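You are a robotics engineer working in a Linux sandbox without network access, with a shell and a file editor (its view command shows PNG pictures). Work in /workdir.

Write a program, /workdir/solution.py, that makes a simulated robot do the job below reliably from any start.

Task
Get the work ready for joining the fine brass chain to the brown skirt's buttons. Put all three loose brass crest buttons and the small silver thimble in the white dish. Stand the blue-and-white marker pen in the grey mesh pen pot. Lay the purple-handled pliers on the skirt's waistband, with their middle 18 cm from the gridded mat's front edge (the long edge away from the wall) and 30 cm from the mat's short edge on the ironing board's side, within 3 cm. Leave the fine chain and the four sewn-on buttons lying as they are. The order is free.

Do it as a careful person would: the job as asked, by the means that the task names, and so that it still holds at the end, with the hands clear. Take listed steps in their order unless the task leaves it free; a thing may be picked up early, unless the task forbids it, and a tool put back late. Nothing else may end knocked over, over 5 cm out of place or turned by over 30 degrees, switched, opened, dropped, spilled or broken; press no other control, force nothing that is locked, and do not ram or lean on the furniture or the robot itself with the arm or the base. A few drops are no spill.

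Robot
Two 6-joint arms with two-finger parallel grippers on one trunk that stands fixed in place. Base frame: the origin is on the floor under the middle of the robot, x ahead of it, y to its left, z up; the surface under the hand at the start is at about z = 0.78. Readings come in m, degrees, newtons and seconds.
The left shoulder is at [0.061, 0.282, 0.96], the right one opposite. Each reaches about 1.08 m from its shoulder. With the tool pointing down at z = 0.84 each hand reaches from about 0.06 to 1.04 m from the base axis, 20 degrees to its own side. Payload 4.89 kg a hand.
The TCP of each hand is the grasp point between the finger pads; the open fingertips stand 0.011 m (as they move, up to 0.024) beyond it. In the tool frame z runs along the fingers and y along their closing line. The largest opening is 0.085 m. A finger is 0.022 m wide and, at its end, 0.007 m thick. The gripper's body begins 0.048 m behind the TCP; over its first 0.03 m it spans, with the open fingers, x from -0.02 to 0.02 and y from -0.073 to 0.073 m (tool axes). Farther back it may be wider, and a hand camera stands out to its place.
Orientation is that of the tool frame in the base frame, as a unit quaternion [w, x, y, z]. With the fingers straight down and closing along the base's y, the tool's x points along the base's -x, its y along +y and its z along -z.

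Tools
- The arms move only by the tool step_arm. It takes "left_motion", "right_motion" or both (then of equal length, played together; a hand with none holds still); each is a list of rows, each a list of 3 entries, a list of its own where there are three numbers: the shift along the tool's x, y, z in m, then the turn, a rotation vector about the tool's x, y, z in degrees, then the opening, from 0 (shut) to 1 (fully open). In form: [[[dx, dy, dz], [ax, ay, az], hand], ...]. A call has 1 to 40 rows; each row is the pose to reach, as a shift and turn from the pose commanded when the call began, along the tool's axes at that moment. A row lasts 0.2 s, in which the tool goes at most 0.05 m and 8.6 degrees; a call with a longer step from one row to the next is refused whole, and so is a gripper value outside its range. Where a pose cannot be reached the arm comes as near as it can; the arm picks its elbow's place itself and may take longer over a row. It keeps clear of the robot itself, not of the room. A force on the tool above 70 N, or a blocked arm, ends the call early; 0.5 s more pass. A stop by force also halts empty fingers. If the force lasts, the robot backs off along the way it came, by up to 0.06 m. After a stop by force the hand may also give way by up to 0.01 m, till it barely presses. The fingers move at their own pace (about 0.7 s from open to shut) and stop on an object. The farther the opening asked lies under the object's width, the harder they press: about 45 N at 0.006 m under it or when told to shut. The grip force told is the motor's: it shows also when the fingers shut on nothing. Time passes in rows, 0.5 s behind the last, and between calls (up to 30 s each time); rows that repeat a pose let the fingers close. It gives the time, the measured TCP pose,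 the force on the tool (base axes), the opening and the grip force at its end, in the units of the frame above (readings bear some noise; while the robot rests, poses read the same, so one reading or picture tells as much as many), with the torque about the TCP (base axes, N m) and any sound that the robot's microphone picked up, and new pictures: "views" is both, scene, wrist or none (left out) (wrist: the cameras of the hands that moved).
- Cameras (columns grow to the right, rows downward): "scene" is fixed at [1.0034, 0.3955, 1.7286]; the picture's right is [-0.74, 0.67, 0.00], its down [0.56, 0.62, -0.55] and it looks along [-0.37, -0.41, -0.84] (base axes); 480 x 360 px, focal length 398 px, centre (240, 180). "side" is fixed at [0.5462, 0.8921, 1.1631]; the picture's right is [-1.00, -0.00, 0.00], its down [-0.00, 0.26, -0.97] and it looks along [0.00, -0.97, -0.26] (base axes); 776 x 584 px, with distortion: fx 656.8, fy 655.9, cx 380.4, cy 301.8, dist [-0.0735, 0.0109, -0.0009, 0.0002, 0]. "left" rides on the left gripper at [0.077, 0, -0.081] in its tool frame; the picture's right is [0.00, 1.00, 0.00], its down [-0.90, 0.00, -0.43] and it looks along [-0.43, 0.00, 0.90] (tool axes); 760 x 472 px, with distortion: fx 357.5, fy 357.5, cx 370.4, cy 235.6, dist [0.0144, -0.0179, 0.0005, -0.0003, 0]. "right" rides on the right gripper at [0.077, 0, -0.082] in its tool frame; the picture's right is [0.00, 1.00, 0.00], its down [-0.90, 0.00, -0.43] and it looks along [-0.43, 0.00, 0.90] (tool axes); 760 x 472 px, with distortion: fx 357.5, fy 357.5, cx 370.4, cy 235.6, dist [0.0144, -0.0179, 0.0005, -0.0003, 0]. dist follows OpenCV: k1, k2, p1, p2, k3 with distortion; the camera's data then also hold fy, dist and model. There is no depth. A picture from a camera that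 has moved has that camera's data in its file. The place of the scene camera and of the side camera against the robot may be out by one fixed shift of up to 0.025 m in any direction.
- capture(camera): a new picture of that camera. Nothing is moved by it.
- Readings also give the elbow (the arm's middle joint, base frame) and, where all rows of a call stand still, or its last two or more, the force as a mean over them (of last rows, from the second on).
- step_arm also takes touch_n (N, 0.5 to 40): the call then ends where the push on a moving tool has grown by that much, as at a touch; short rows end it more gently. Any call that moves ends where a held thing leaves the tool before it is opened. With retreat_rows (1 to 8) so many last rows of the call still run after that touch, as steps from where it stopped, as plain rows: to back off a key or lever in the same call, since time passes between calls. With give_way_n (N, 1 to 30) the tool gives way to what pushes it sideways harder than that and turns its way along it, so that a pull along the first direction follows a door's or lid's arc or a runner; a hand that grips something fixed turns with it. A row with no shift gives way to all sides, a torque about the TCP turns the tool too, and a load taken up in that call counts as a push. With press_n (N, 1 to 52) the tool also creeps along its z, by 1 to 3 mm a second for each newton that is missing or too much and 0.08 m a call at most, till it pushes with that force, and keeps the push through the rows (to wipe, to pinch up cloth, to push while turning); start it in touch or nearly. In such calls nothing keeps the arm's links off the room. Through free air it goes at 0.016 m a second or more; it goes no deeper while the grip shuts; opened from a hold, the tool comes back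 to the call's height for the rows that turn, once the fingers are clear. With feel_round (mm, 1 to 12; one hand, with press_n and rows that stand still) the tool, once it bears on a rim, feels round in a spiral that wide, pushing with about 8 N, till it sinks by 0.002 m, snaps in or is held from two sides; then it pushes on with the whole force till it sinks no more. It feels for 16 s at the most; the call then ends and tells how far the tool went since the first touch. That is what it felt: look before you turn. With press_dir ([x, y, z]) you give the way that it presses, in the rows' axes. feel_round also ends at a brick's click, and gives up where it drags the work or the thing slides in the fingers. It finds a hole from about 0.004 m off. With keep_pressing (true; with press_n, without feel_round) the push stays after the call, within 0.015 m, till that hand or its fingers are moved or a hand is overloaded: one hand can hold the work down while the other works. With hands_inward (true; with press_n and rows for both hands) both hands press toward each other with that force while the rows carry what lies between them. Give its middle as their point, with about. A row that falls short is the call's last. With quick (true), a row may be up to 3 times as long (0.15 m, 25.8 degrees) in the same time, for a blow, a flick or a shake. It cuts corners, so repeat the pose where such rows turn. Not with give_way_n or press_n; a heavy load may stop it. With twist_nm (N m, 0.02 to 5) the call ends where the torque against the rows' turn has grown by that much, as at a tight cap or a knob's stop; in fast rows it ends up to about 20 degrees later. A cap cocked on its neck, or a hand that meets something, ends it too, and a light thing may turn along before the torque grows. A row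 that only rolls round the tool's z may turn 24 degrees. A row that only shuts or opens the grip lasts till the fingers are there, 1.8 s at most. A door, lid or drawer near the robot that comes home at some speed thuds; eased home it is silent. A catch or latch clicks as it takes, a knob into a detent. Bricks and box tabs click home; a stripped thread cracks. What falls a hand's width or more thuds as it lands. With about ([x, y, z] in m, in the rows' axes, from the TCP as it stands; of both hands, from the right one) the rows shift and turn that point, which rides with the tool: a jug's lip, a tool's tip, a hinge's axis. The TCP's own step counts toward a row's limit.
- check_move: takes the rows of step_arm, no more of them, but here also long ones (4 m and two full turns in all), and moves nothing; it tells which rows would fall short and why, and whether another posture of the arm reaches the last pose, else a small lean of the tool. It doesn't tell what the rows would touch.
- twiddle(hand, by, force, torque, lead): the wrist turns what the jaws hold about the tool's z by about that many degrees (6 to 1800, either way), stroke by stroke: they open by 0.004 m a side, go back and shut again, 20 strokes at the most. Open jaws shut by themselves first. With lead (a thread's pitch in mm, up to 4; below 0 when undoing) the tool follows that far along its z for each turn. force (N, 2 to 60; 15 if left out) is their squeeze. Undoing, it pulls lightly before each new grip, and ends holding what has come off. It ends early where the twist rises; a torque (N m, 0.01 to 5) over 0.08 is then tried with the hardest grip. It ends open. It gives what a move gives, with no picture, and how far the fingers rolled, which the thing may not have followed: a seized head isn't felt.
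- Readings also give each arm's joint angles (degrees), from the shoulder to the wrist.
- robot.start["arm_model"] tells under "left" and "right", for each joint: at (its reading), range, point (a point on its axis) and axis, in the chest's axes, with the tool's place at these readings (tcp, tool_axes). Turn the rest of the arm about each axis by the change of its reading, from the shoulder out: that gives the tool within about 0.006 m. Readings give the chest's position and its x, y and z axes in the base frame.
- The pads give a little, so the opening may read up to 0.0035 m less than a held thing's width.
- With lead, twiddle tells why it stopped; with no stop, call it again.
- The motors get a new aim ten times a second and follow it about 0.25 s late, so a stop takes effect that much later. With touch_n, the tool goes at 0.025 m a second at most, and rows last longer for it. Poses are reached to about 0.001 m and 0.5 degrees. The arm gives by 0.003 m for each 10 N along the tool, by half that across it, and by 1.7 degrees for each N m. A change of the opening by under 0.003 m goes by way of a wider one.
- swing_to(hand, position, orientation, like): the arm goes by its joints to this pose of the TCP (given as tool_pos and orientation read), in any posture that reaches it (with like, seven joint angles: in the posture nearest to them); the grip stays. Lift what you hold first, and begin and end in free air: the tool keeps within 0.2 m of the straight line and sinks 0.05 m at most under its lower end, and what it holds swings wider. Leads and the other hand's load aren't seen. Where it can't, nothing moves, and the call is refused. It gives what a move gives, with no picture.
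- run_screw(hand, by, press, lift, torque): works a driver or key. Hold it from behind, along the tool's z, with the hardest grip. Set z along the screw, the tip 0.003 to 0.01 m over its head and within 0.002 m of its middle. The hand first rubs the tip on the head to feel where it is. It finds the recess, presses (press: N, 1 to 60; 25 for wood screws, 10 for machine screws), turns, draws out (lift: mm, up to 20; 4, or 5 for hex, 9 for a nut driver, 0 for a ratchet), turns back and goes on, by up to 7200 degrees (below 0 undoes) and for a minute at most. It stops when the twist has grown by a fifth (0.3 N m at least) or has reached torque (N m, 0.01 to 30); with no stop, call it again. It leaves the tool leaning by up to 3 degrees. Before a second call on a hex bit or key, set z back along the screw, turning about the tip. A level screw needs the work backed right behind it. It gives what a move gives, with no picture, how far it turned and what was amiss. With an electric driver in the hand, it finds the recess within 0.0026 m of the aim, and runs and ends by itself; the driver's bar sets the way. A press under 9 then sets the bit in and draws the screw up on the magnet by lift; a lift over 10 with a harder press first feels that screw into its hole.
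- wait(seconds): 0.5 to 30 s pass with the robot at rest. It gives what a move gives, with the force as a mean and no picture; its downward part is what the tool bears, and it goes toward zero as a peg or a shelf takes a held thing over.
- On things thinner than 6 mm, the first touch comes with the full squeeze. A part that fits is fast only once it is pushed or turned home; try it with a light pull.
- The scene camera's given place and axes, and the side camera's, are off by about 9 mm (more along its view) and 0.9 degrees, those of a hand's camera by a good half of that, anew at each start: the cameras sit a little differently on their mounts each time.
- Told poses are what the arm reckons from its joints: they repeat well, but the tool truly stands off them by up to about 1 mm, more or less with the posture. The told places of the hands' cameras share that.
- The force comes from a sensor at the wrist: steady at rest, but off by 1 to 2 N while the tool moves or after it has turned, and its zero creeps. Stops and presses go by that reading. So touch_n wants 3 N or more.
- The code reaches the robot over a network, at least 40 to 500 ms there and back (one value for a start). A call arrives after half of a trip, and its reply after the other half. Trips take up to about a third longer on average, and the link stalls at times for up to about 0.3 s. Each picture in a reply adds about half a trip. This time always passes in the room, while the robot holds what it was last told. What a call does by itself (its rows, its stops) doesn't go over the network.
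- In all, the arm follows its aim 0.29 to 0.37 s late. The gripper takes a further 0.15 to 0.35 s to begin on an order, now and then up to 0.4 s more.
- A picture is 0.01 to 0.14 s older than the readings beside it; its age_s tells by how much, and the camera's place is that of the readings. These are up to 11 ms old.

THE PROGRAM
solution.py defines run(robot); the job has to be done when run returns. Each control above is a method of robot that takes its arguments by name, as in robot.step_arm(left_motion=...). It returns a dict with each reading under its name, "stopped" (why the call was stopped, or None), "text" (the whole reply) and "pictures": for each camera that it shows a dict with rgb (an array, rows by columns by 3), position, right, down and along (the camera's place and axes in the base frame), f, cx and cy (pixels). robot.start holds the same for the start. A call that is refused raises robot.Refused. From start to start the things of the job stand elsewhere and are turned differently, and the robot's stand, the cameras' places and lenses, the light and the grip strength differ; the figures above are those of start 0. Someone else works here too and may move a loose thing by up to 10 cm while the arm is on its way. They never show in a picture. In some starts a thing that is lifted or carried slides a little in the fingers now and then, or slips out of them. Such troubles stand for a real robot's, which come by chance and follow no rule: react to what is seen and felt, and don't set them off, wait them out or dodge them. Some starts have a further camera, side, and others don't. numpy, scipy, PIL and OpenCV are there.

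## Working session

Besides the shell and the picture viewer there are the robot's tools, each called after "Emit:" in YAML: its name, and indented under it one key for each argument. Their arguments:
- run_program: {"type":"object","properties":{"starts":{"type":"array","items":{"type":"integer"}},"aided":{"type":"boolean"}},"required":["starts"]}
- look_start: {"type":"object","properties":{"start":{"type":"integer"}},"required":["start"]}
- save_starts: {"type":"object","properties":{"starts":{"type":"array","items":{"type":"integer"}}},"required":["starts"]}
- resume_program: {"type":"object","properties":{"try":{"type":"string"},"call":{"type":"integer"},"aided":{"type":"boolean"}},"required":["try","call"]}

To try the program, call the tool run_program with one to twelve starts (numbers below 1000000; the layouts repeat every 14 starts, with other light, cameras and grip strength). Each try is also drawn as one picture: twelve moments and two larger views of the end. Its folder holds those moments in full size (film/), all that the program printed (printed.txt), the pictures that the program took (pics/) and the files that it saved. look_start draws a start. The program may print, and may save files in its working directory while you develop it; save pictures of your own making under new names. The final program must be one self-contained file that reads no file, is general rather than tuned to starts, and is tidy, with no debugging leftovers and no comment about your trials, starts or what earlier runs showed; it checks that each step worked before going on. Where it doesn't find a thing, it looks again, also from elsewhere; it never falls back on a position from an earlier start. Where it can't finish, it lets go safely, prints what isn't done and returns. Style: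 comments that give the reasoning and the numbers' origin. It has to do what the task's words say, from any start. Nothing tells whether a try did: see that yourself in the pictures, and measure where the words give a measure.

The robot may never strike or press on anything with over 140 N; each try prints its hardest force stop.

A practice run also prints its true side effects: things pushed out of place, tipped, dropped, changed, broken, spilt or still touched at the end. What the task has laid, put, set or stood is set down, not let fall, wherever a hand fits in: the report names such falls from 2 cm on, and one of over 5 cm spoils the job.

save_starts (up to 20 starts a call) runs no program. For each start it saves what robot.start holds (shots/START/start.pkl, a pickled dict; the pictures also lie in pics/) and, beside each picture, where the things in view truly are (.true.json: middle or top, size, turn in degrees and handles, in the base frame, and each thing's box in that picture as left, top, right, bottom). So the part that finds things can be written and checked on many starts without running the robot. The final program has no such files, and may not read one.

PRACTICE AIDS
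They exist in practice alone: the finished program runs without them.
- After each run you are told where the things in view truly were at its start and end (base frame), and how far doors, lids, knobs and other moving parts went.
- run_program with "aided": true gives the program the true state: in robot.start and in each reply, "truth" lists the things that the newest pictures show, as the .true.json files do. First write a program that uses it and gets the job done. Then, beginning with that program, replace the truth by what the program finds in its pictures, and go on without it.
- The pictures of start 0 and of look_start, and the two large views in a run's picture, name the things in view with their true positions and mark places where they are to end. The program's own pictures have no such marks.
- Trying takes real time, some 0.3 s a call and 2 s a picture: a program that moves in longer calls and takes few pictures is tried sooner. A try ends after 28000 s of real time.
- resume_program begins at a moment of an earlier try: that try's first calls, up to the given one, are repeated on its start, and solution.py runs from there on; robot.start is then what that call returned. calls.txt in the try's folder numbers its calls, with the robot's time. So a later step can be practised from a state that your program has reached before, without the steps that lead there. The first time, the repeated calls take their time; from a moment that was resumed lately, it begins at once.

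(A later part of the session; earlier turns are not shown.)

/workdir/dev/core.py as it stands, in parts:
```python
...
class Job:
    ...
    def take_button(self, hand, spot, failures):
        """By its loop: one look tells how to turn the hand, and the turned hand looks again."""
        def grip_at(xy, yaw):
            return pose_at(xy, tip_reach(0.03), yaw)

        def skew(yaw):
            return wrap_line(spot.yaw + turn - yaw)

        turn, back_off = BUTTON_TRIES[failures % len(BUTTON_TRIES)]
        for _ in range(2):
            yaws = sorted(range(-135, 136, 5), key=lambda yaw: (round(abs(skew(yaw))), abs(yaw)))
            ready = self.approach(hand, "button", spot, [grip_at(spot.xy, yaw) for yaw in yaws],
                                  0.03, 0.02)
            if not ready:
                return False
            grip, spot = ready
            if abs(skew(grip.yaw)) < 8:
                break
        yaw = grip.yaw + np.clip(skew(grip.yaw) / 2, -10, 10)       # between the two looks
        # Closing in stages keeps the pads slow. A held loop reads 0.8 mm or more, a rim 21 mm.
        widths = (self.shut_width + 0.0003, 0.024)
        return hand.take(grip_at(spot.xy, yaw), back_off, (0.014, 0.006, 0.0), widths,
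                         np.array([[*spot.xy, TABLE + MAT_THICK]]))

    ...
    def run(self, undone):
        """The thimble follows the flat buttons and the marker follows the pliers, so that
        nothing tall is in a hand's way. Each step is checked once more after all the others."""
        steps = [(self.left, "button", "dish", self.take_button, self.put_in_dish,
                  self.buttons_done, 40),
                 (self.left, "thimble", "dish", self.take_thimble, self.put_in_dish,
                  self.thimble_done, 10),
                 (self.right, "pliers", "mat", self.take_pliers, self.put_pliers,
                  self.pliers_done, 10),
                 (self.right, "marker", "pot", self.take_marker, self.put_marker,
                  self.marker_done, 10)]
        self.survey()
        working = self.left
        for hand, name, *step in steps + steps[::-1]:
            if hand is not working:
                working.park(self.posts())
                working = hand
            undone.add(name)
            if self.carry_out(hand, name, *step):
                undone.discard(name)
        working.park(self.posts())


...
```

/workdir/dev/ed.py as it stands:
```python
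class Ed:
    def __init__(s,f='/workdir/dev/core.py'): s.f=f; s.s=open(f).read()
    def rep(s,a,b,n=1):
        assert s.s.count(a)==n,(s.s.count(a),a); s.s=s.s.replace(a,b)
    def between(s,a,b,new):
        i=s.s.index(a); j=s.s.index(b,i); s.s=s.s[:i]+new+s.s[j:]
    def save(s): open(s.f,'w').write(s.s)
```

```bash
cd /workdir && awk '/take_pliers/{p=1} /take_marker/{p=0} p' runs/030_start54/events.txt | cut -c1-190 | head -120
```

```text
 278.7  take_pliers r S(0.6110,-0.0980,-9|0.77) 0
 278.7    approach r pliers S(0.6110,-0.0980,-9|0.77) [P(0.6021,-0.0966,0.8015,-9,0) P(0.6021,-0.0966,0.8015,-189,0) P(0.6021,-0.0966,0.8015,171,0)] 0.045 0.045
 286.6      find pliers v30 1 S(0.6110,-0.0980,-9|0.88)[21.0, 5.0]
 286.6     -> approach [P(0.6021,-0.0966,0.8015,-9,0) S(0.6110,-0.0980,-9|0.88)] 
 286.6    TRUE chain-nose pliers [0.59, -0.103, 0.784] 0.0 0 rel=-9
 286.6    take P(0.6021,-0.0966,0.8015,-9,0) 0.0025 [0.018] [0.0205 0.032] arr
 290.8      touch P(0.6022,-0.0964,0.8017,-9,0)
 295.9     -> take True w=0.0252
 295.9   -> take_pliers True 
 295.9  put_pliers r pliers
 298.9    STOP stopped in row 9 (right hand): the held thing left the tool; the commanded pose is now the P(0.7257,-0.0975,0.8202,-9,0)
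 298.9    MOVED chain-nose pliers [0.59, -0.1, 0.799] -> [0.623, -0.102, 0.784] 3.0 0
 298.9    travel failed P(0.7480,-0.0963,0.8200,-9,0) P(0.7257,-0.0975,0.8202,-9,0) w=0.0180
 298.9   -> put_pliers False 
 298.9  put_back r
 298.9    release 0.02
 302.1     -> release None w=0.0380
 302.1   -> put_back None 
 302.1  search_near r pliers [ 0.726  -0.0976]
 316.7    note pliers [v31 v32 v33] [ 0.576  -0.2476] [0.876  0.0524]
 316.7      find pliers v33 3 S(0.6460,-0.0966,-7|0.87)[23.0, 5.4]
 316.7     -> note None [S(0.6460,-0.0966,-7|0.87)]
 316.7   -> search_near None 
 316.7  take_pliers r S(0.6460,-0.0966,-7|0.87) 0
 316.7    approach r pliers S(0.6460,-0.0966,-7|0.87) [P(0.6371,-0.0955,0.8015,-7,0) P(0.6371,-0.0955,0.8015,-187,0) P(0.6371,-0.0955,0.8015,173,0)] 0.045 0.045
 323.6      find pliers v34 1 S(0.6460,-0.0946,-6|0.88)[23.0, 7.4]
 323.6     -> approach [P(0.6371,-0.0955,0.8015,-7,0) S(0.6460,-0.0946,-6|0.88)] 
 323.6    TRUE chain-nose pliers [0.623, -0.102, 0.784] 3.0 0 rel=-9
 323.6    take P(0.6370,-0.0937,0.8015,-6,0) 0.0025 [0.018] [0.0205 0.032] arr
 327.9      touch P(0.6371,-0.0943,0.8017,-6,-0)
 333.6      STOP stopped in row 4 (right hand): the held thing left the tool; the commanded pose is now the P(0.6373,-0.0943,0.8190,-6,-0)
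 336.3     -> take False w=0.0448
 336.3   -> take_pliers False 
 336.3  take_pliers r S(0.6460,-0.0946,-6|0.88) 1
 336.3    approach r pliers S(0.6460,-0.0946,-6|0.88) [P(0.6370,-0.0937,0.8026,-6,0) P(0.6370,-0.0937,0.8026,-186,0) P(0.6370,-0.0937,0.8026,174,0)] 0.038 0.045
 338.4      find pliers v35 1 S(0.6450,-0.0936,-4|0.86)[22.0, 7.4]
 338.4     -> approach [P(0.6370,-0.0937,0.8026,-6,0) S(0.6450,-0.0936,-4|0.86)] 
 338.4    TRUE chain-nose pliers [0.623, -0.101, 0.784] 6.0 0 rel=-10
 338.4    take P(0.6360,-0.0930,0.8026,-4,0) 0.0025 [0.018] [0.0205 0.032] arr
 342.7      touch P(0.6357,-0.0928,0.8025,-4,0)
 347.6     -> take True w=0.0252
 347.6   -> take_pliers True 
 347.6  put_pliers r pliers
 353.5    STOP stopped in row 10 (right hand): the held thing left the tool; the commanded pose is now th P(0.7484,-0.2162,0.8207,-44,0)
 353.5    travel failed P(0.7480,-0.3620,0.8270,-90,0) P(0.7484,-0.2162,0.8207,-44,0) w=0.0184
 353.5   -> put_pliers False 
 353.5  put_back r
 353.5    release 0.02
 357.2     -> release None w=0.0384
 357.2   -> put_back None 
 357.2  search_near r pliers [ 0.7485 -0.2166]
 370.5    note pliers [v36 v37 v38] [ 0.5985 -0.3666] [ 0.8985 -0.0666]
 370.5      find pliers v38 3 S(0.7375,-0.2206,-64|0.90)[17.5, -14.6]
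 370.5     -> note None [S(0.7375,-0.2206,-64|0.90)]
 370.5   -> search_near None 
 370.5  take_pliers r S(0.7375,-0.2206,-64|0.90) 0
 370.5    approach r pliers S(0.7375,-0.2206,-64|0.90) [P(0.7336,-0.2125,0.8015,-64,0) P(0.7336,-0.2125,0.8015,-244,0) P(0.7336,-0.2125,0.8015,116,0)] 0.045 0.045
 379.2      find pliers v39 1 S(0.7385,-0.2236,-65|0.95)[18.5, -17.6]
 379.2     -> approach [P(0.7336,-0.2125,0.8015,-64,0) S(0.7385,-0.2236,-65|0.95)] 
 379.2    TRUE chain-nose pliers [0.72, -0.206, 0.786] -57.0 0 rel=-8
 379.2    take P(0.7347,-0.2154,0.8015,-65,0) 0.0025 [0.018] [0.0205 0.032] arr
 383.3      touch P(0.7347,-0.2153,0.8038,-65,0)
 388.1     -> take True w=0.0252
 388.1   -> take_pliers True 
 388.1  put_pliers r pliers
 393.0    STOP stopped in row 9 (right hand): the held thing left the tool; the commanded pose is now the P(0.7480,-0.3617,0.8222,-90,0)
 393.0    travel failed P(0.7480,-0.3620,0.8281,-90,0) P(0.7480,-0.3617,0.8222,-90,0) w=0.0184
 393.0   -> put_pliers False 
 393.0  put_back r
 393.0    release 0.02
 396.3     -> release None w=0.0384
 396.3   -> put_back None 
 396.3  search_near r pliers [ 0.748  -0.3615]
 409.1    note pliers [v40 v41 v42] [ 0.598  -0.5115] [ 0.898  -0.2115]
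 409.1      find pliers v42 3 S(0.7490,-0.3365,-78|0.88)[12.0, -20.5]
 409.1     -> note None [S(0.7490,-0.3365,-78|0.88)]
 409.1   -> search_near None 
 409.1  take_pliers r S(0.7490,-0.3365,-78|0.88) 0
 409.1    approach r pliers S(0.7490,-0.3365,-78|0.88) [P(0.7471,-0.3277,0.8015,-78,0) P(0.7471,-0.3277,0.8015,-258,0) P(0.7471,-0.3277,0.8015,102,0)] 0.045 0.045
 418.3      find pliers v43 1 S(0.7500,-0.3375,-78|0.97)[13.0, -21.5]
 418.3     -> approach [P(0.7471,-0.3277,0.8015,-78,0) S(0.7500,-0.3375,-78|0.97)] 
 418.3    TRUE chain-nose pliers [0.737, -0.316, 0.786] -69.0 0 rel=-9
 418.3    take P(0.7481,-0.3287,0.8015,-78,0) 0.0025 [0.018] [0.0205 0.032] arr
 422.5      touch P(0.7479,-0.3284,0.8040,-78,-0)
 427.3     -> take True w=0.0252
 427.3   -> take_pliers True 
 427.3  put_pliers r pliers
 434.3    set_down P(0.8580,-0.3620,0.8120,-90,0)
 437.6      slow call 31
 437.6      release 0.05
 440.9        slow call 44
 440.9       -> release None w=0.0324
 440.9     -> set_down True w=0.0324
 440.9   -> put_pliers True 
 440.9  pliers_done r
 447.2    find pliers v44 1 S(0.8600,-0.3660,-89|0.92)[9.0, -19.0]
 447.2   -> pliers_done True 
```

```bash
cd /workdir && awk '/take_button/{p=1} /take_thimble/{p=0} p' runs/030_start65/events.txt | grep -E "TRUE|MOVED|STOP|-> take |travel|touch|  take l" | cut -c1-170 | head -70
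```

```text
 121.3    TRUE spare crest button [0.78, 0.25, 0.785] -70.0 180 rel=11
 125.1      touch P(0.7800,0.2490,0.8061,-59,-0)
 130.6     -> take True w=0.0116
 133.2    STOP stopped in row 8 (left hand): the held thing left the tool; the commanded pose is now the  P(0.6837,0.2802,0.8148,-59,0)
 133.2    travel failed P(0.5071,0.3368,0.8383,-59,0) P(0.6837,0.2802,0.8148,-59,0) w=0.0051
 158.3    TRUE spare crest button [0.765, 0.21, 0.785] 40.0 180 rel=-5
 161.9      touch P(0.7659,0.2093,0.8060,34,-0)
 169.5     -> take True w=0.0011
 200.4    TRUE spare crest button [0.71, 0.275, 0.783] -76.0 180 rel=-9
 204.3      touch P(0.7097,0.2739,0.8058,95,0)
 212.6     -> take False w=0.0300
 221.2    TRUE spare crest button [0.709, 0.275, 0.783] -76.0 180 rel=4
 225.0      touch P(0.7101,0.2761,0.8059,-72,-0)
 233.1     -> take False w=0.0300
 236.5    TRUE spare crest button [0.71, 0.275, 0.783] -76.0 180 rel=38
 240.1      touch P(0.7095,0.2759,0.8058,-38,-0)
 248.1     -> take False w=0.0300
 255.1    TRUE spare crest button [0.71, 0.275, 0.783] -76.0 180 rel=-18
 258.9      touch P(0.7142,0.2716,0.8059,86,0)
 266.9     -> take False w=0.0300
 276.9    TRUE spare crest button [0.714, 0.275, 0.783] -76.0 180 rel=7
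 280.9      touch P(0.7135,0.2755,0.8057,-68,-0)
 287.9     -> take True w=0.0011
 317.1    TRUE spare crest button [0.835, 0.26, 0.785] -150.0 180 rel=1
 321.1      touch P(0.8349,0.2600,0.8058,31,0)
 328.4     -> take True w=0.0008
```

```bash
cd /workdir && for s in 53 54 62 63 64 65 66 67; do echo == $s; awk '/put_marker r/{p=1} /marker_done/{p=0} p' runs/030_start$s/events.txt | grep -E "touch|STOP|MOVED|confirm S|release" | cut -c1-190; done; grep -n "" runs/030_start62/calls.txt | sed -n '190,215p' | cut -c1-200; ls runs/030_start62 | head -20; ls runs/030_start62/film
```

```text
== 53
 422.0     -> confirm S(0.6159,-0.5359,0|0.66) 
 431.0    STOP stopped in row 29 (right hand): the held thing left the tool; the commanded pose is now th P(0.6234,-0.5367,0.9395,0,-48)
 431.0    release 0.02
 434.1     -> release None w=0.0202
== 54
 472.6     -> confirm S(0.5476,-0.4952,0|0.74) 
 484.6    touch P(0.5553,-0.4946,0.9060,0,-48)
 484.6    release 0.08
 488.4     -> release None w=0.0448
== 62
 325.7     -> confirm S(0.6344,-0.1573,0|0.74) 
 335.0    STOP stopped in row 30 (right hand): the held thing left the tool; the commanded pose is now th P(0.6405,-0.1578,0.9363,-0,-48)
 335.0    release 0.02
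 338.2     -> release None w=0.0198
== 63
 312.3     -> confirm S(0.5120,-0.3748,0|0.75) 
 323.5    touch P(0.5205,-0.3745,0.9065,0,-48)
 323.5    release 0.08
 326.4     -> release None w=0.0448
== 64
 312.4     -> confirm S(0.4870,-0.1014,0|0.75) 
 323.7    touch P(0.4940,-0.1005,0.9066,0,-48)
 323.7    release 0.08
 326.8     -> release None w=0.0447
== 65
 454.3     -> confirm S(0.5885,-0.2818,0|0.75) 
 465.8    touch P(0.5968,-0.2826,0.9079,-0,-48)
 465.8    release 0.08
 469.2     -> release None w=0.0448
== 66
 369.7     -> confirm S(0.4371,-0.1817,0|0.76) 
 381.4    touch P(0.4445,-0.1810,0.9079,0,-48)
 381.4    release 0.08
 385.1     -> release None w=0.0447
== 67
 373.8     -> confirm S(0.6177,-0.5352,0|0.71) 
 385.7    touch P(0.6243,-0.5352,0.9064,-0,-48)
 385.7    release 0.08
 390.1     -> release None w=0.0451
190:190 315.2 s check_move
191:191 315.3 s check_move
192:192 315.5 s check_move
193:193 317.2 s step_arm
194:194 320.2 s step_arm
195:195 325.7 s step_arm
196:196 325.9 s capture
197:197 328.5 s step_arm
198:198 335.0 s step_arm
199:199 338.2 s step_arm
200:200 338.3 s check_move
201:201 340.1 s step_arm
202:202 344.0 s step_arm
203:203 344.1 s capture
204:204 344.4 s check_move
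205:205 347.9 s step_arm
206:206 348.0 s capture
207:207 348.2 s check_move
208:208 351.8 s step_arm
209:209 351.9 s capture
210:210 352.2 s check_move
211:211 353.6 s step_arm
212:212 357.1 s step_arm
213:213 357.2 s capture
214:214 357.5 s check_move
215:215 358.5 s step_arm
calls.txt
d000.png
d001.png
d002.png
d003.png
d004.png
d005.png
d006.png
d007.png
d008.png
d009.png
d010.png
d011.png
d012.png
d013.png
d014.png
d015.png
d016.png
d017.png
d018.png
00_0s.png
01_20s.png
02_47s.png
03_74s.png
04_116s.png
05_137s.png
06_163s.png
07_191s.png
08_227s.png
09_283s.png
10_335s.png
11_384s.png
```

```bash
cd /workdir && for d in runs/02[0-9]_start* runs/030_start*; do if [ -f $d/events.txt ]; then awk -v d=$d '/put_marker r/{p=1} /-> put_marker/{p=0} p && /STOP/{print d, $0}' $d/events.txt | sed 's/the commanded pose[^P]*//' | cut -c1-170; fi; done
```

```text
runs/023_start49  373.2    STOP stopped in row 11 (right hand): the held thing left the tool; P(0.5139,-0.2894,1.0002,49,30)
runs/028_start50  334.6    STOP stopped in row 13 (right hand): the held thing left the tool; P(0.5625,-0.2525,0.8286,-114,30)
runs/028_start51  308.8    STOP stopped in row 9 (right hand): the held thing left the tool; P(0.6429,-0.2178,0.8285,7,30)
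runs/028_start56  347.8    STOP stopped in row 11 (right hand): the held thing left the tool; P(0.5430,-0.1241,0.9988,-79,29)
runs/030_start53  431.0    STOP stopped in row 29 (right hand): the held thing left the tool; P(0.6234,-0.5367,0.9395,0,-48)
runs/030_start62  335.0    STOP stopped in row 30 (right hand): the held thing left the tool; P(0.6405,-0.1578,0.9363,-0,-48)
```

```bash
cd /workdir && python - <<'E'
import cv2, numpy as np, glob
ims=[cv2.imread(f) for f in ['runs/030_start62/film/10_335s.png','runs/030_start62/d033.png','runs/030_start63/d033.png','runs/030_start53/d055.png']]
print([i.shape for i in ims])
ims=[cv2.resize(i,(760,472)) for i in ims]
cv2.imwrite('v/a.png',np.vstack([np.hstack(ims[:2]),np.hstack(ims[2:])]))
E
for s in 63 64 54; do grep -E "find pot v[0-9]+ 1" runs/030_start$s/events.txt | head -2; done
for d in runs/028_start50 runs/028_start51 runs/028_start56 runs/028_start54 runs/023_start49; do echo $d; awk '/take_marker/{p=1} p' $d/events.txt | grep -E "touch|-> take |STOP" | sed 's/the commanded pose[^P]*//' | head -5 | cut -c1-150; done
```

```text
[(400, 640, 3), (472, 760, 3), (472, 760, 3), (472, 760, 3)]
 312.3      find pot v33 1 S(0.5120,-0.3748,0|0.75)[-1.0, 0.2]
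 330.7      find pot v34 1 S(0.5119,-0.3749,0|0.71)[-1.1, 0.1]
 312.4      find pot v33 1 S(0.4870,-0.1014,0|0.75)[1.0, -0.4]
 331.1      find pot v34 1 S(0.4881,-0.1016,0|0.71)[2.1, -0.6]
 472.6      find pot v46 1 S(0.5476,-0.4952,0|0.74)[-0.4, 0.8]
 493.1      find pot v47 1 S(0.5454,-0.4953,0|0.65)[-2.6, 0.7]
runs/028_start50
 326.8      touch P(0.5814,-0.2930,0.8052,-171,30)
 331.3     -> take True w=0.0199
 334.6    STOP stopped in row 13 (right hand): the held thing left the tool; P(0.5625,-0.2525,0.8286,-114,30)
 359.0      touch P(0.6616,-0.2156,0.8050,35,30)
 363.3     -> take True w=0.0167
runs/028_start51
 301.4      touch P(0.6585,-0.0855,0.8050,13,30)
 305.8     -> take True w=0.0200
 308.8    STOP stopped in row 9 (right hand): the held thing left the tool; P(0.6429,-0.2178,0.8285,7,30)
 334.9      touch P(0.6500,-0.1691,0.8050,4,30)
 339.4     -> take True w=0.0200
runs/028_start56
 336.9      touch P(0.5077,-0.0771,0.8054,-99,30)
 341.9     -> take True w=0.0200
 347.8    STOP stopped in row 11 (right hand): the held thing left the tool; P(0.5430,-0.1241,0.9988,-79,29)
 377.7      touch P(0.5420,-0.1238,0.8055,-79,30)
 382.6     -> take True w=0.0200
runs/028_start54
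 381.1      touch P(0.5291,-0.2131,0.8049,13,30)
 386.4     -> take True w=0.0200
runs/023_start49
 359.0      touch P(0.4221,0.0721,0.8051,162,30)
 363.7     -> take True w=0.0199
 373.2    STOP stopped in row 11 (right hand): the held thing left the tool; P(0.5139,-0.2894,1.0002,49,30)
 400.4      touch P(0.5123,-0.2904,0.8050,48,30)
 405.1     -> take True w=0.0199
```

View /workdir/v/a.png

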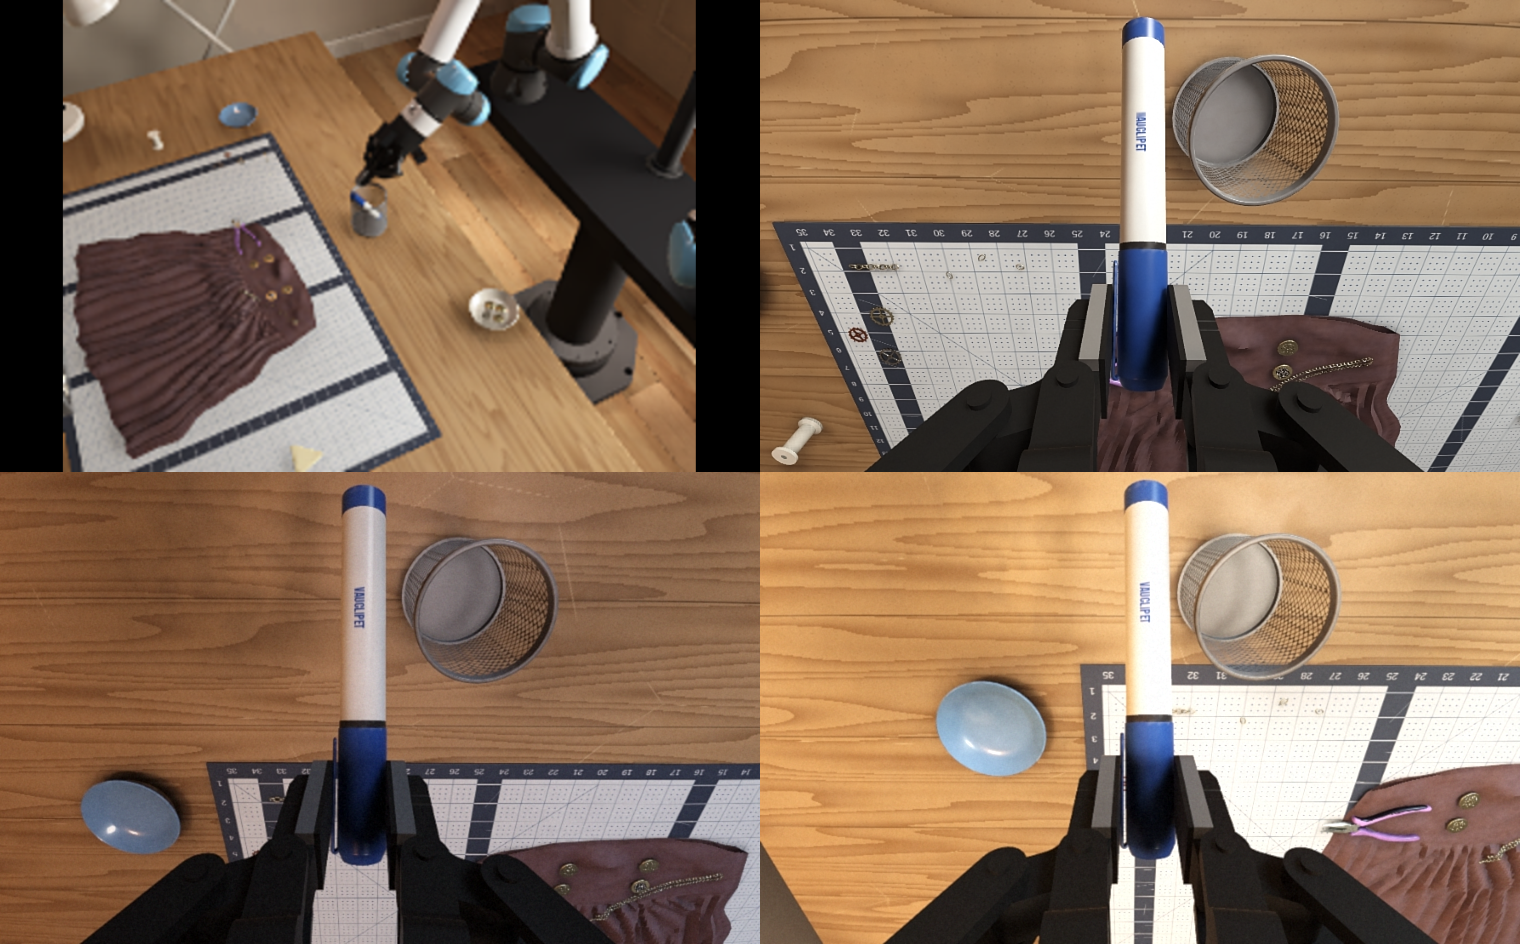

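```bash
cd /workdir && python - <<'E'
import glob,re,os
for d in sorted(glob.glob('runs/0[12][0-9]_start*')+glob.glob('runs/030_start*')):
    f=d+'/events.txt'
    if not os.path.exists(f): continue
    L=open(f).read().split('\n'); on=False; out=[]; t0=None
    for l in L:
        if 'take_pliers r' in l: on=True
        if 'take_marker r' in l or 'pliers_done' in l: on=False
        if not on: continue
        if '-> take ' in l:
            out.append(l.split('take ')[1].replace('w=0.0','').replace('True ','T').replace('False ','F')); t0=float(l.split()[0])
        if 'STOP' in l and 'left the tool' in l: out.append('slip@%.0f'%(float(l.split()[0])-(t0 or 0)))
        if 'pull_clear r' in l: out.append('PULL')
        if '-> put_pliers' in l: out.append('ok' if 'True' in l else 'no')
    if out: print(d[5:],' '.join(out))
E
```

```text
017_start20 T252 ok
017_start21 T253 ok
022_start20 T252 ok
022_start36 T252 ok
023_start37 T251 ok
023_start38 T252 ok
023_start39 T252 ok
023_start40 T252 ok
023_start41 T254 ok
023_start42 T252 ok
023_start43 T252 ok
023_start44 T256 ok
023_start45 T253 ok
023_start46 T252 ok
023_start47 T251 ok
023_start49 F452 T253 ok
028_start50 T253 ok
028_start51 T252 ok
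028_start52 T255 ok
028_start53 T252 ok
028_start54 T252 slip@3 no T252 ok
028_start55 T252 ok
028_start56 T252 ok
028_start57 T253 ok
028_start58 T252 ok
028_start59 T254 ok
028_start60 T251 ok
028_start61 T256 ok
029_start51 PULL T056 T252 ok
029_start53 T252 ok
029_start54 T252 ok
029_start55 PULL T060 T252 slip@4 no T252 ok
029_start58 PULL T060 T252 ok
029_start59 PULL T059 T254 slip@2 no T254 ok
030_start53 T252 ok
030_start54 T252 slip@3 no slip@38 F448 T252 slip@6 no T252 slip@5 no T252 ok
030_start62 T256 ok
030_start63 T252 ok
030_start64 T252 ok
030_start65 T253 ok
030_start66 T252 ok
030_start67 T256 ok
```

```bash
cd /workdir && awk '/take_pliers/{p=1} /take_marker/{p=0} p' runs/028_start54/events.txt | cut -c1-170 | head -24; ls runs/030_start54/film; python - <<'E'
import cv2, numpy as np, glob
fs=['runs/030_start54/d030.png','runs/030_start54/d035.png','runs/030_start54/d043.png','runs/030_start54/d044.png']
ims=[cv2.imread(f) for f in fs]
cv2.imwrite('v/a.png',np.vstack([np.hstack(ims[:2]),np.hstack(ims[2:])]))
E
```

```text
 293.2  take_pliers r S(0.6110,-0.0990,-10|0.78) 0
 293.2    approach r pliers S(0.6110,-0.0990,-10|0.78) [P(0.6021,-0.0974,0.8015,-10,0) P(0.6021,-0.0974,0.8015,-190,0) P(0.6021,-0.0974,0.8015,170,0)] 0.045 0.045
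 301.1      find pliers v32 1 S(0.6120,-0.0980,-9|0.85)[22.0, 5.0]
 301.1     -> approach [P(0.6021,-0.0974,0.8015,-10,0) S(0.6120,-0.0980,-9|0.85)] 
 301.1    TRUE chain-nose pliers [0.59, -0.103, 0.784] 0.0 0 rel=-9
 301.1    take P(0.6031,-0.0966,0.8015,-9,0) 0.0025 [0.018] [0.0205 0.032] arr
 305.3      touch P(0.6035,-0.0967,0.8020,-9,-0)
 310.4     -> take True w=0.0252
 310.4   -> take_pliers True 
 310.4  put_pliers r pliers
 313.0    STOP stopped in row 8 (right hand): the held thing left the tool; the commanded pose is now the P(0.7058,-0.0956,0.8200,-9,0)
 313.0    MOVED chain-nose pliers [0.59, -0.1, 0.799] -> [0.599, -0.103, 0.784] 5.0 0
 313.0    travel failed P(0.7480,-0.0968,0.8201,-9,0) P(0.7058,-0.0956,0.8200,-9,0) w=0.0176
 313.0   -> put_pliers False 
 313.0  put_back r
 313.0    release 0.02
 316.2     -> release None w=0.0376
 316.2   -> put_back None 
 316.2  search_near r pliers [ 0.7054 -0.0969]
 330.9    note pliers [v33 v34 v35] [ 0.5554 -0.2469] [0.8554 0.0531]
 330.9      find pliers v35 3 S(0.6224,-0.0949,-3|0.84)[23.4, 8.1]
 330.9     -> note None [S(0.6224,-0.0949,-3|0.84)]
 330.9   -> search_near None 
 330.9  take_pliers r S(0.6224,-0.0949,-3|0.84) 0
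00_0s.png
01_28s.png
02_59s.png
03_85s.png
04_132s.png
05_168s.png
06_198s.png
07_247s.png
08_294s.png
09_366s.png
10_431s.png
11_525s.png
```

View /workdir/v/a.png

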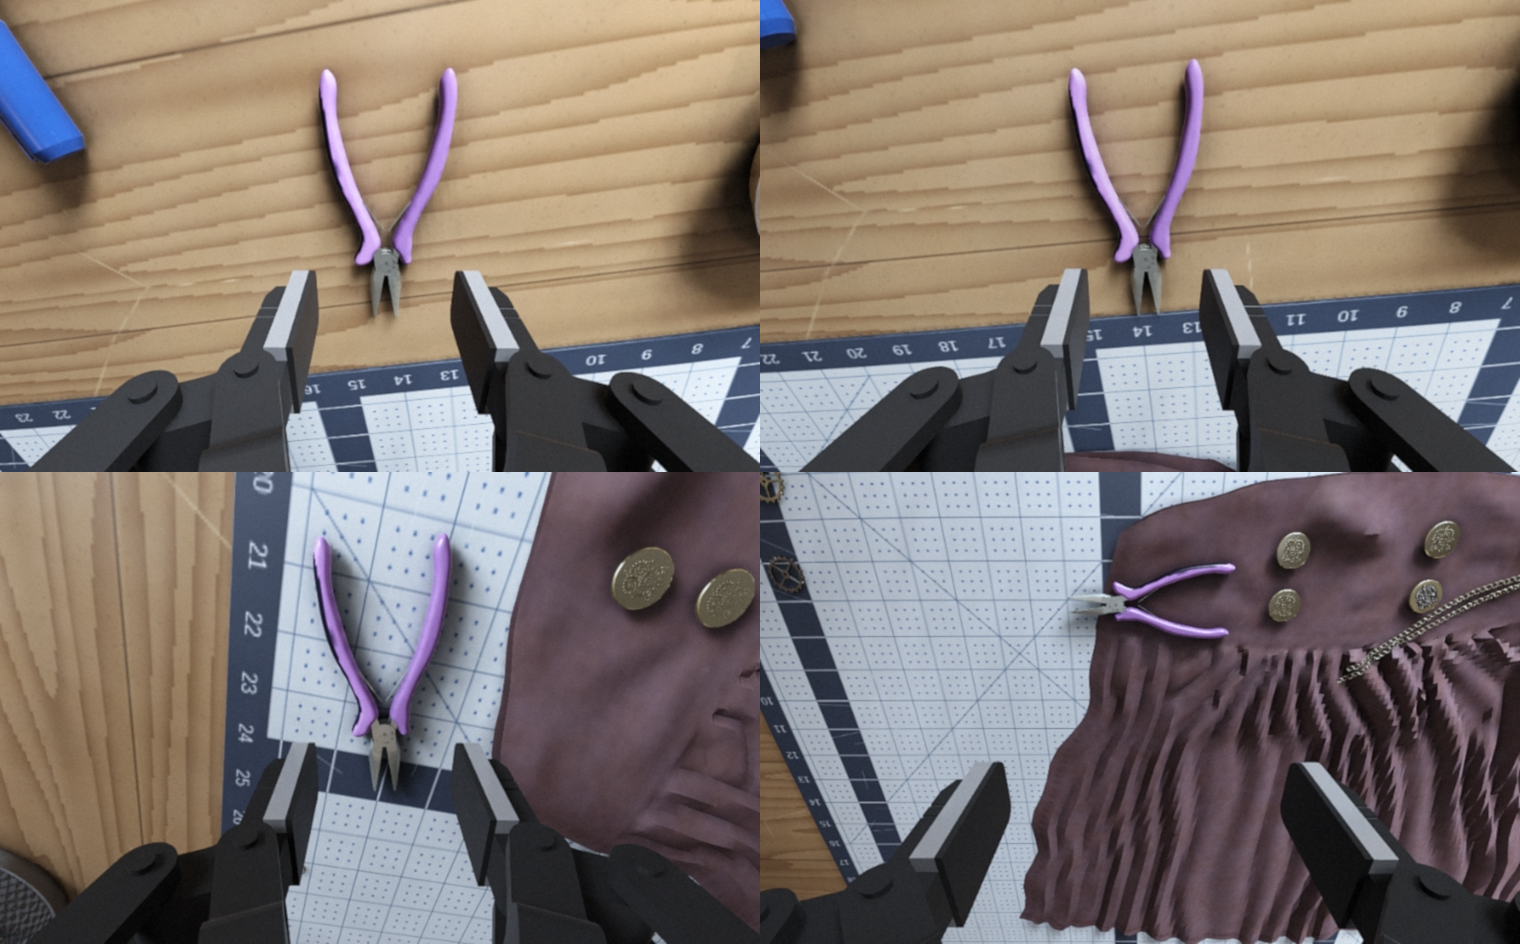

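```bash
cd /workdir && python - <<'E'
import glob,re,os,collections
C=collections.Counter(); odd=[]
for d in sorted(glob.glob('runs/02[2-9]_start*')+glob.glob('runs/030_start*')):
    f=d+'/events.txt'
    if not os.path.exists(f): continue
    L=open(f).read().split('\n'); on=False; w=None
    for l in L:
        if 'take_button l' in l: on=True; w=None
        if 'take_thimble l' in l: on=False
        if not on: continue
        if 'TRUE' in l: tr=l.split('button')[-1]
        if '-> take True' in l: w=float(l.split('w=')[1])
        if '-> take False' in l: C['miss']+=1
        if '-> put_in_dish' in l and w is not None:
            k=('loop' if w<0.004 else 'mid' if w<0.018 else 'rim', 'True' in l); C[k]+=1
            if k[0]!='loop' or not k[1]: odd.append((d[5:],w,k[1],tr))
print(C)
for o in odd: print(o)
E
```

```text
Counter({('loop', True): 139, 'miss': 33, ('mid', True): 5, ('mid', False): 2, ('loop', False): 2})
('023_start42', 0.0116, True, ' [0.78, 0.25, 0.785] -70.0 180 rel=15')
('023_start47', 0.011, False, ' [0.835, 0.26, 0.785] -150.0 180 rel=-9')
('024_start44', 0.0007, False, ' [0.779, 0.316, 0.783] -157.0 173 rel=-8')
('026_start37', 0.0034, False, ' [0.7, 0.237, 0.783] -145.0 180 rel=-65')
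('026_start44', 0.0115, True, ' [0.765, 0.21, 0.785] 40.0 180 rel=0')
('027_start38', 0.0117, True, ' [0.649, 0.243, 0.783] 48.0 180 rel=-8')
('027_start39', 0.0125, True, ' [0.711, 0.145, 0.786] -176.0 169 rel=51')
('027_start46', 0.0116, True, ' [0.676, 0.239, 0.783] 33.0 180 rel=12')
('030_start65', 0.0116, False, ' [0.78, 0.25, 0.785] -70.0 180 rel=11')
```

```bash
cd /workdir && python - <<'E'
import sys; sys.path.insert(0,'dev')
from ed import Ed
e=Ed()
e.rep('''        # Closing in stages keeps the pads slow. A held loop reads 0.8 mm or more, a rim 21 mm.
        widths = (self.shut_width + 0.0003, 0.024)
''','''        # Closing in stages keeps the pads slow. A held loop reads 0.8 to 3.5 mm. A wider hold has
        # caught the 21 mm rim, which is accepted only in the low tries.
        widths = (self.shut_width + 0.0003, 0.004 if back_off > 0.002 else 0.024)
''')
e.rep("self.thimble_done, 10)","self.thimble_done, 16)")
e.rep("self.pliers_done, 10)","self.pliers_done, 16)")
e.rep("self.marker_done, 10)","self.marker_done, 16)")
e.save()
E
awk 'length > 100 {print FILENAME": "FNR": "length}' dev/core.py; python -m pyflakes dev/core.py 2>&1 | head; cp dev/core.py solution.py && python -m py_compile solution.py && md5sum solution.py && grep -nE "open\(|pickle|json|truth|imwrite|start [0-9]|trial|earlier" solution.py; grep -n "print" solution.py
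```

```text
python3.13: No module named pyflakes
7c5c1851628f20857dc5801fb5cca6ae  solution.py
185:    """Patches of grain and print found in both views, at most reach mm apart.
1175:        print("The robot refused to go on:", refusal)
1181:                print(f"The {hand.side} hand could not be cleared.")
1183:        print("Not done, or not seen to be done:", STEPS[name])
1185:        print("All done and checked.")
```

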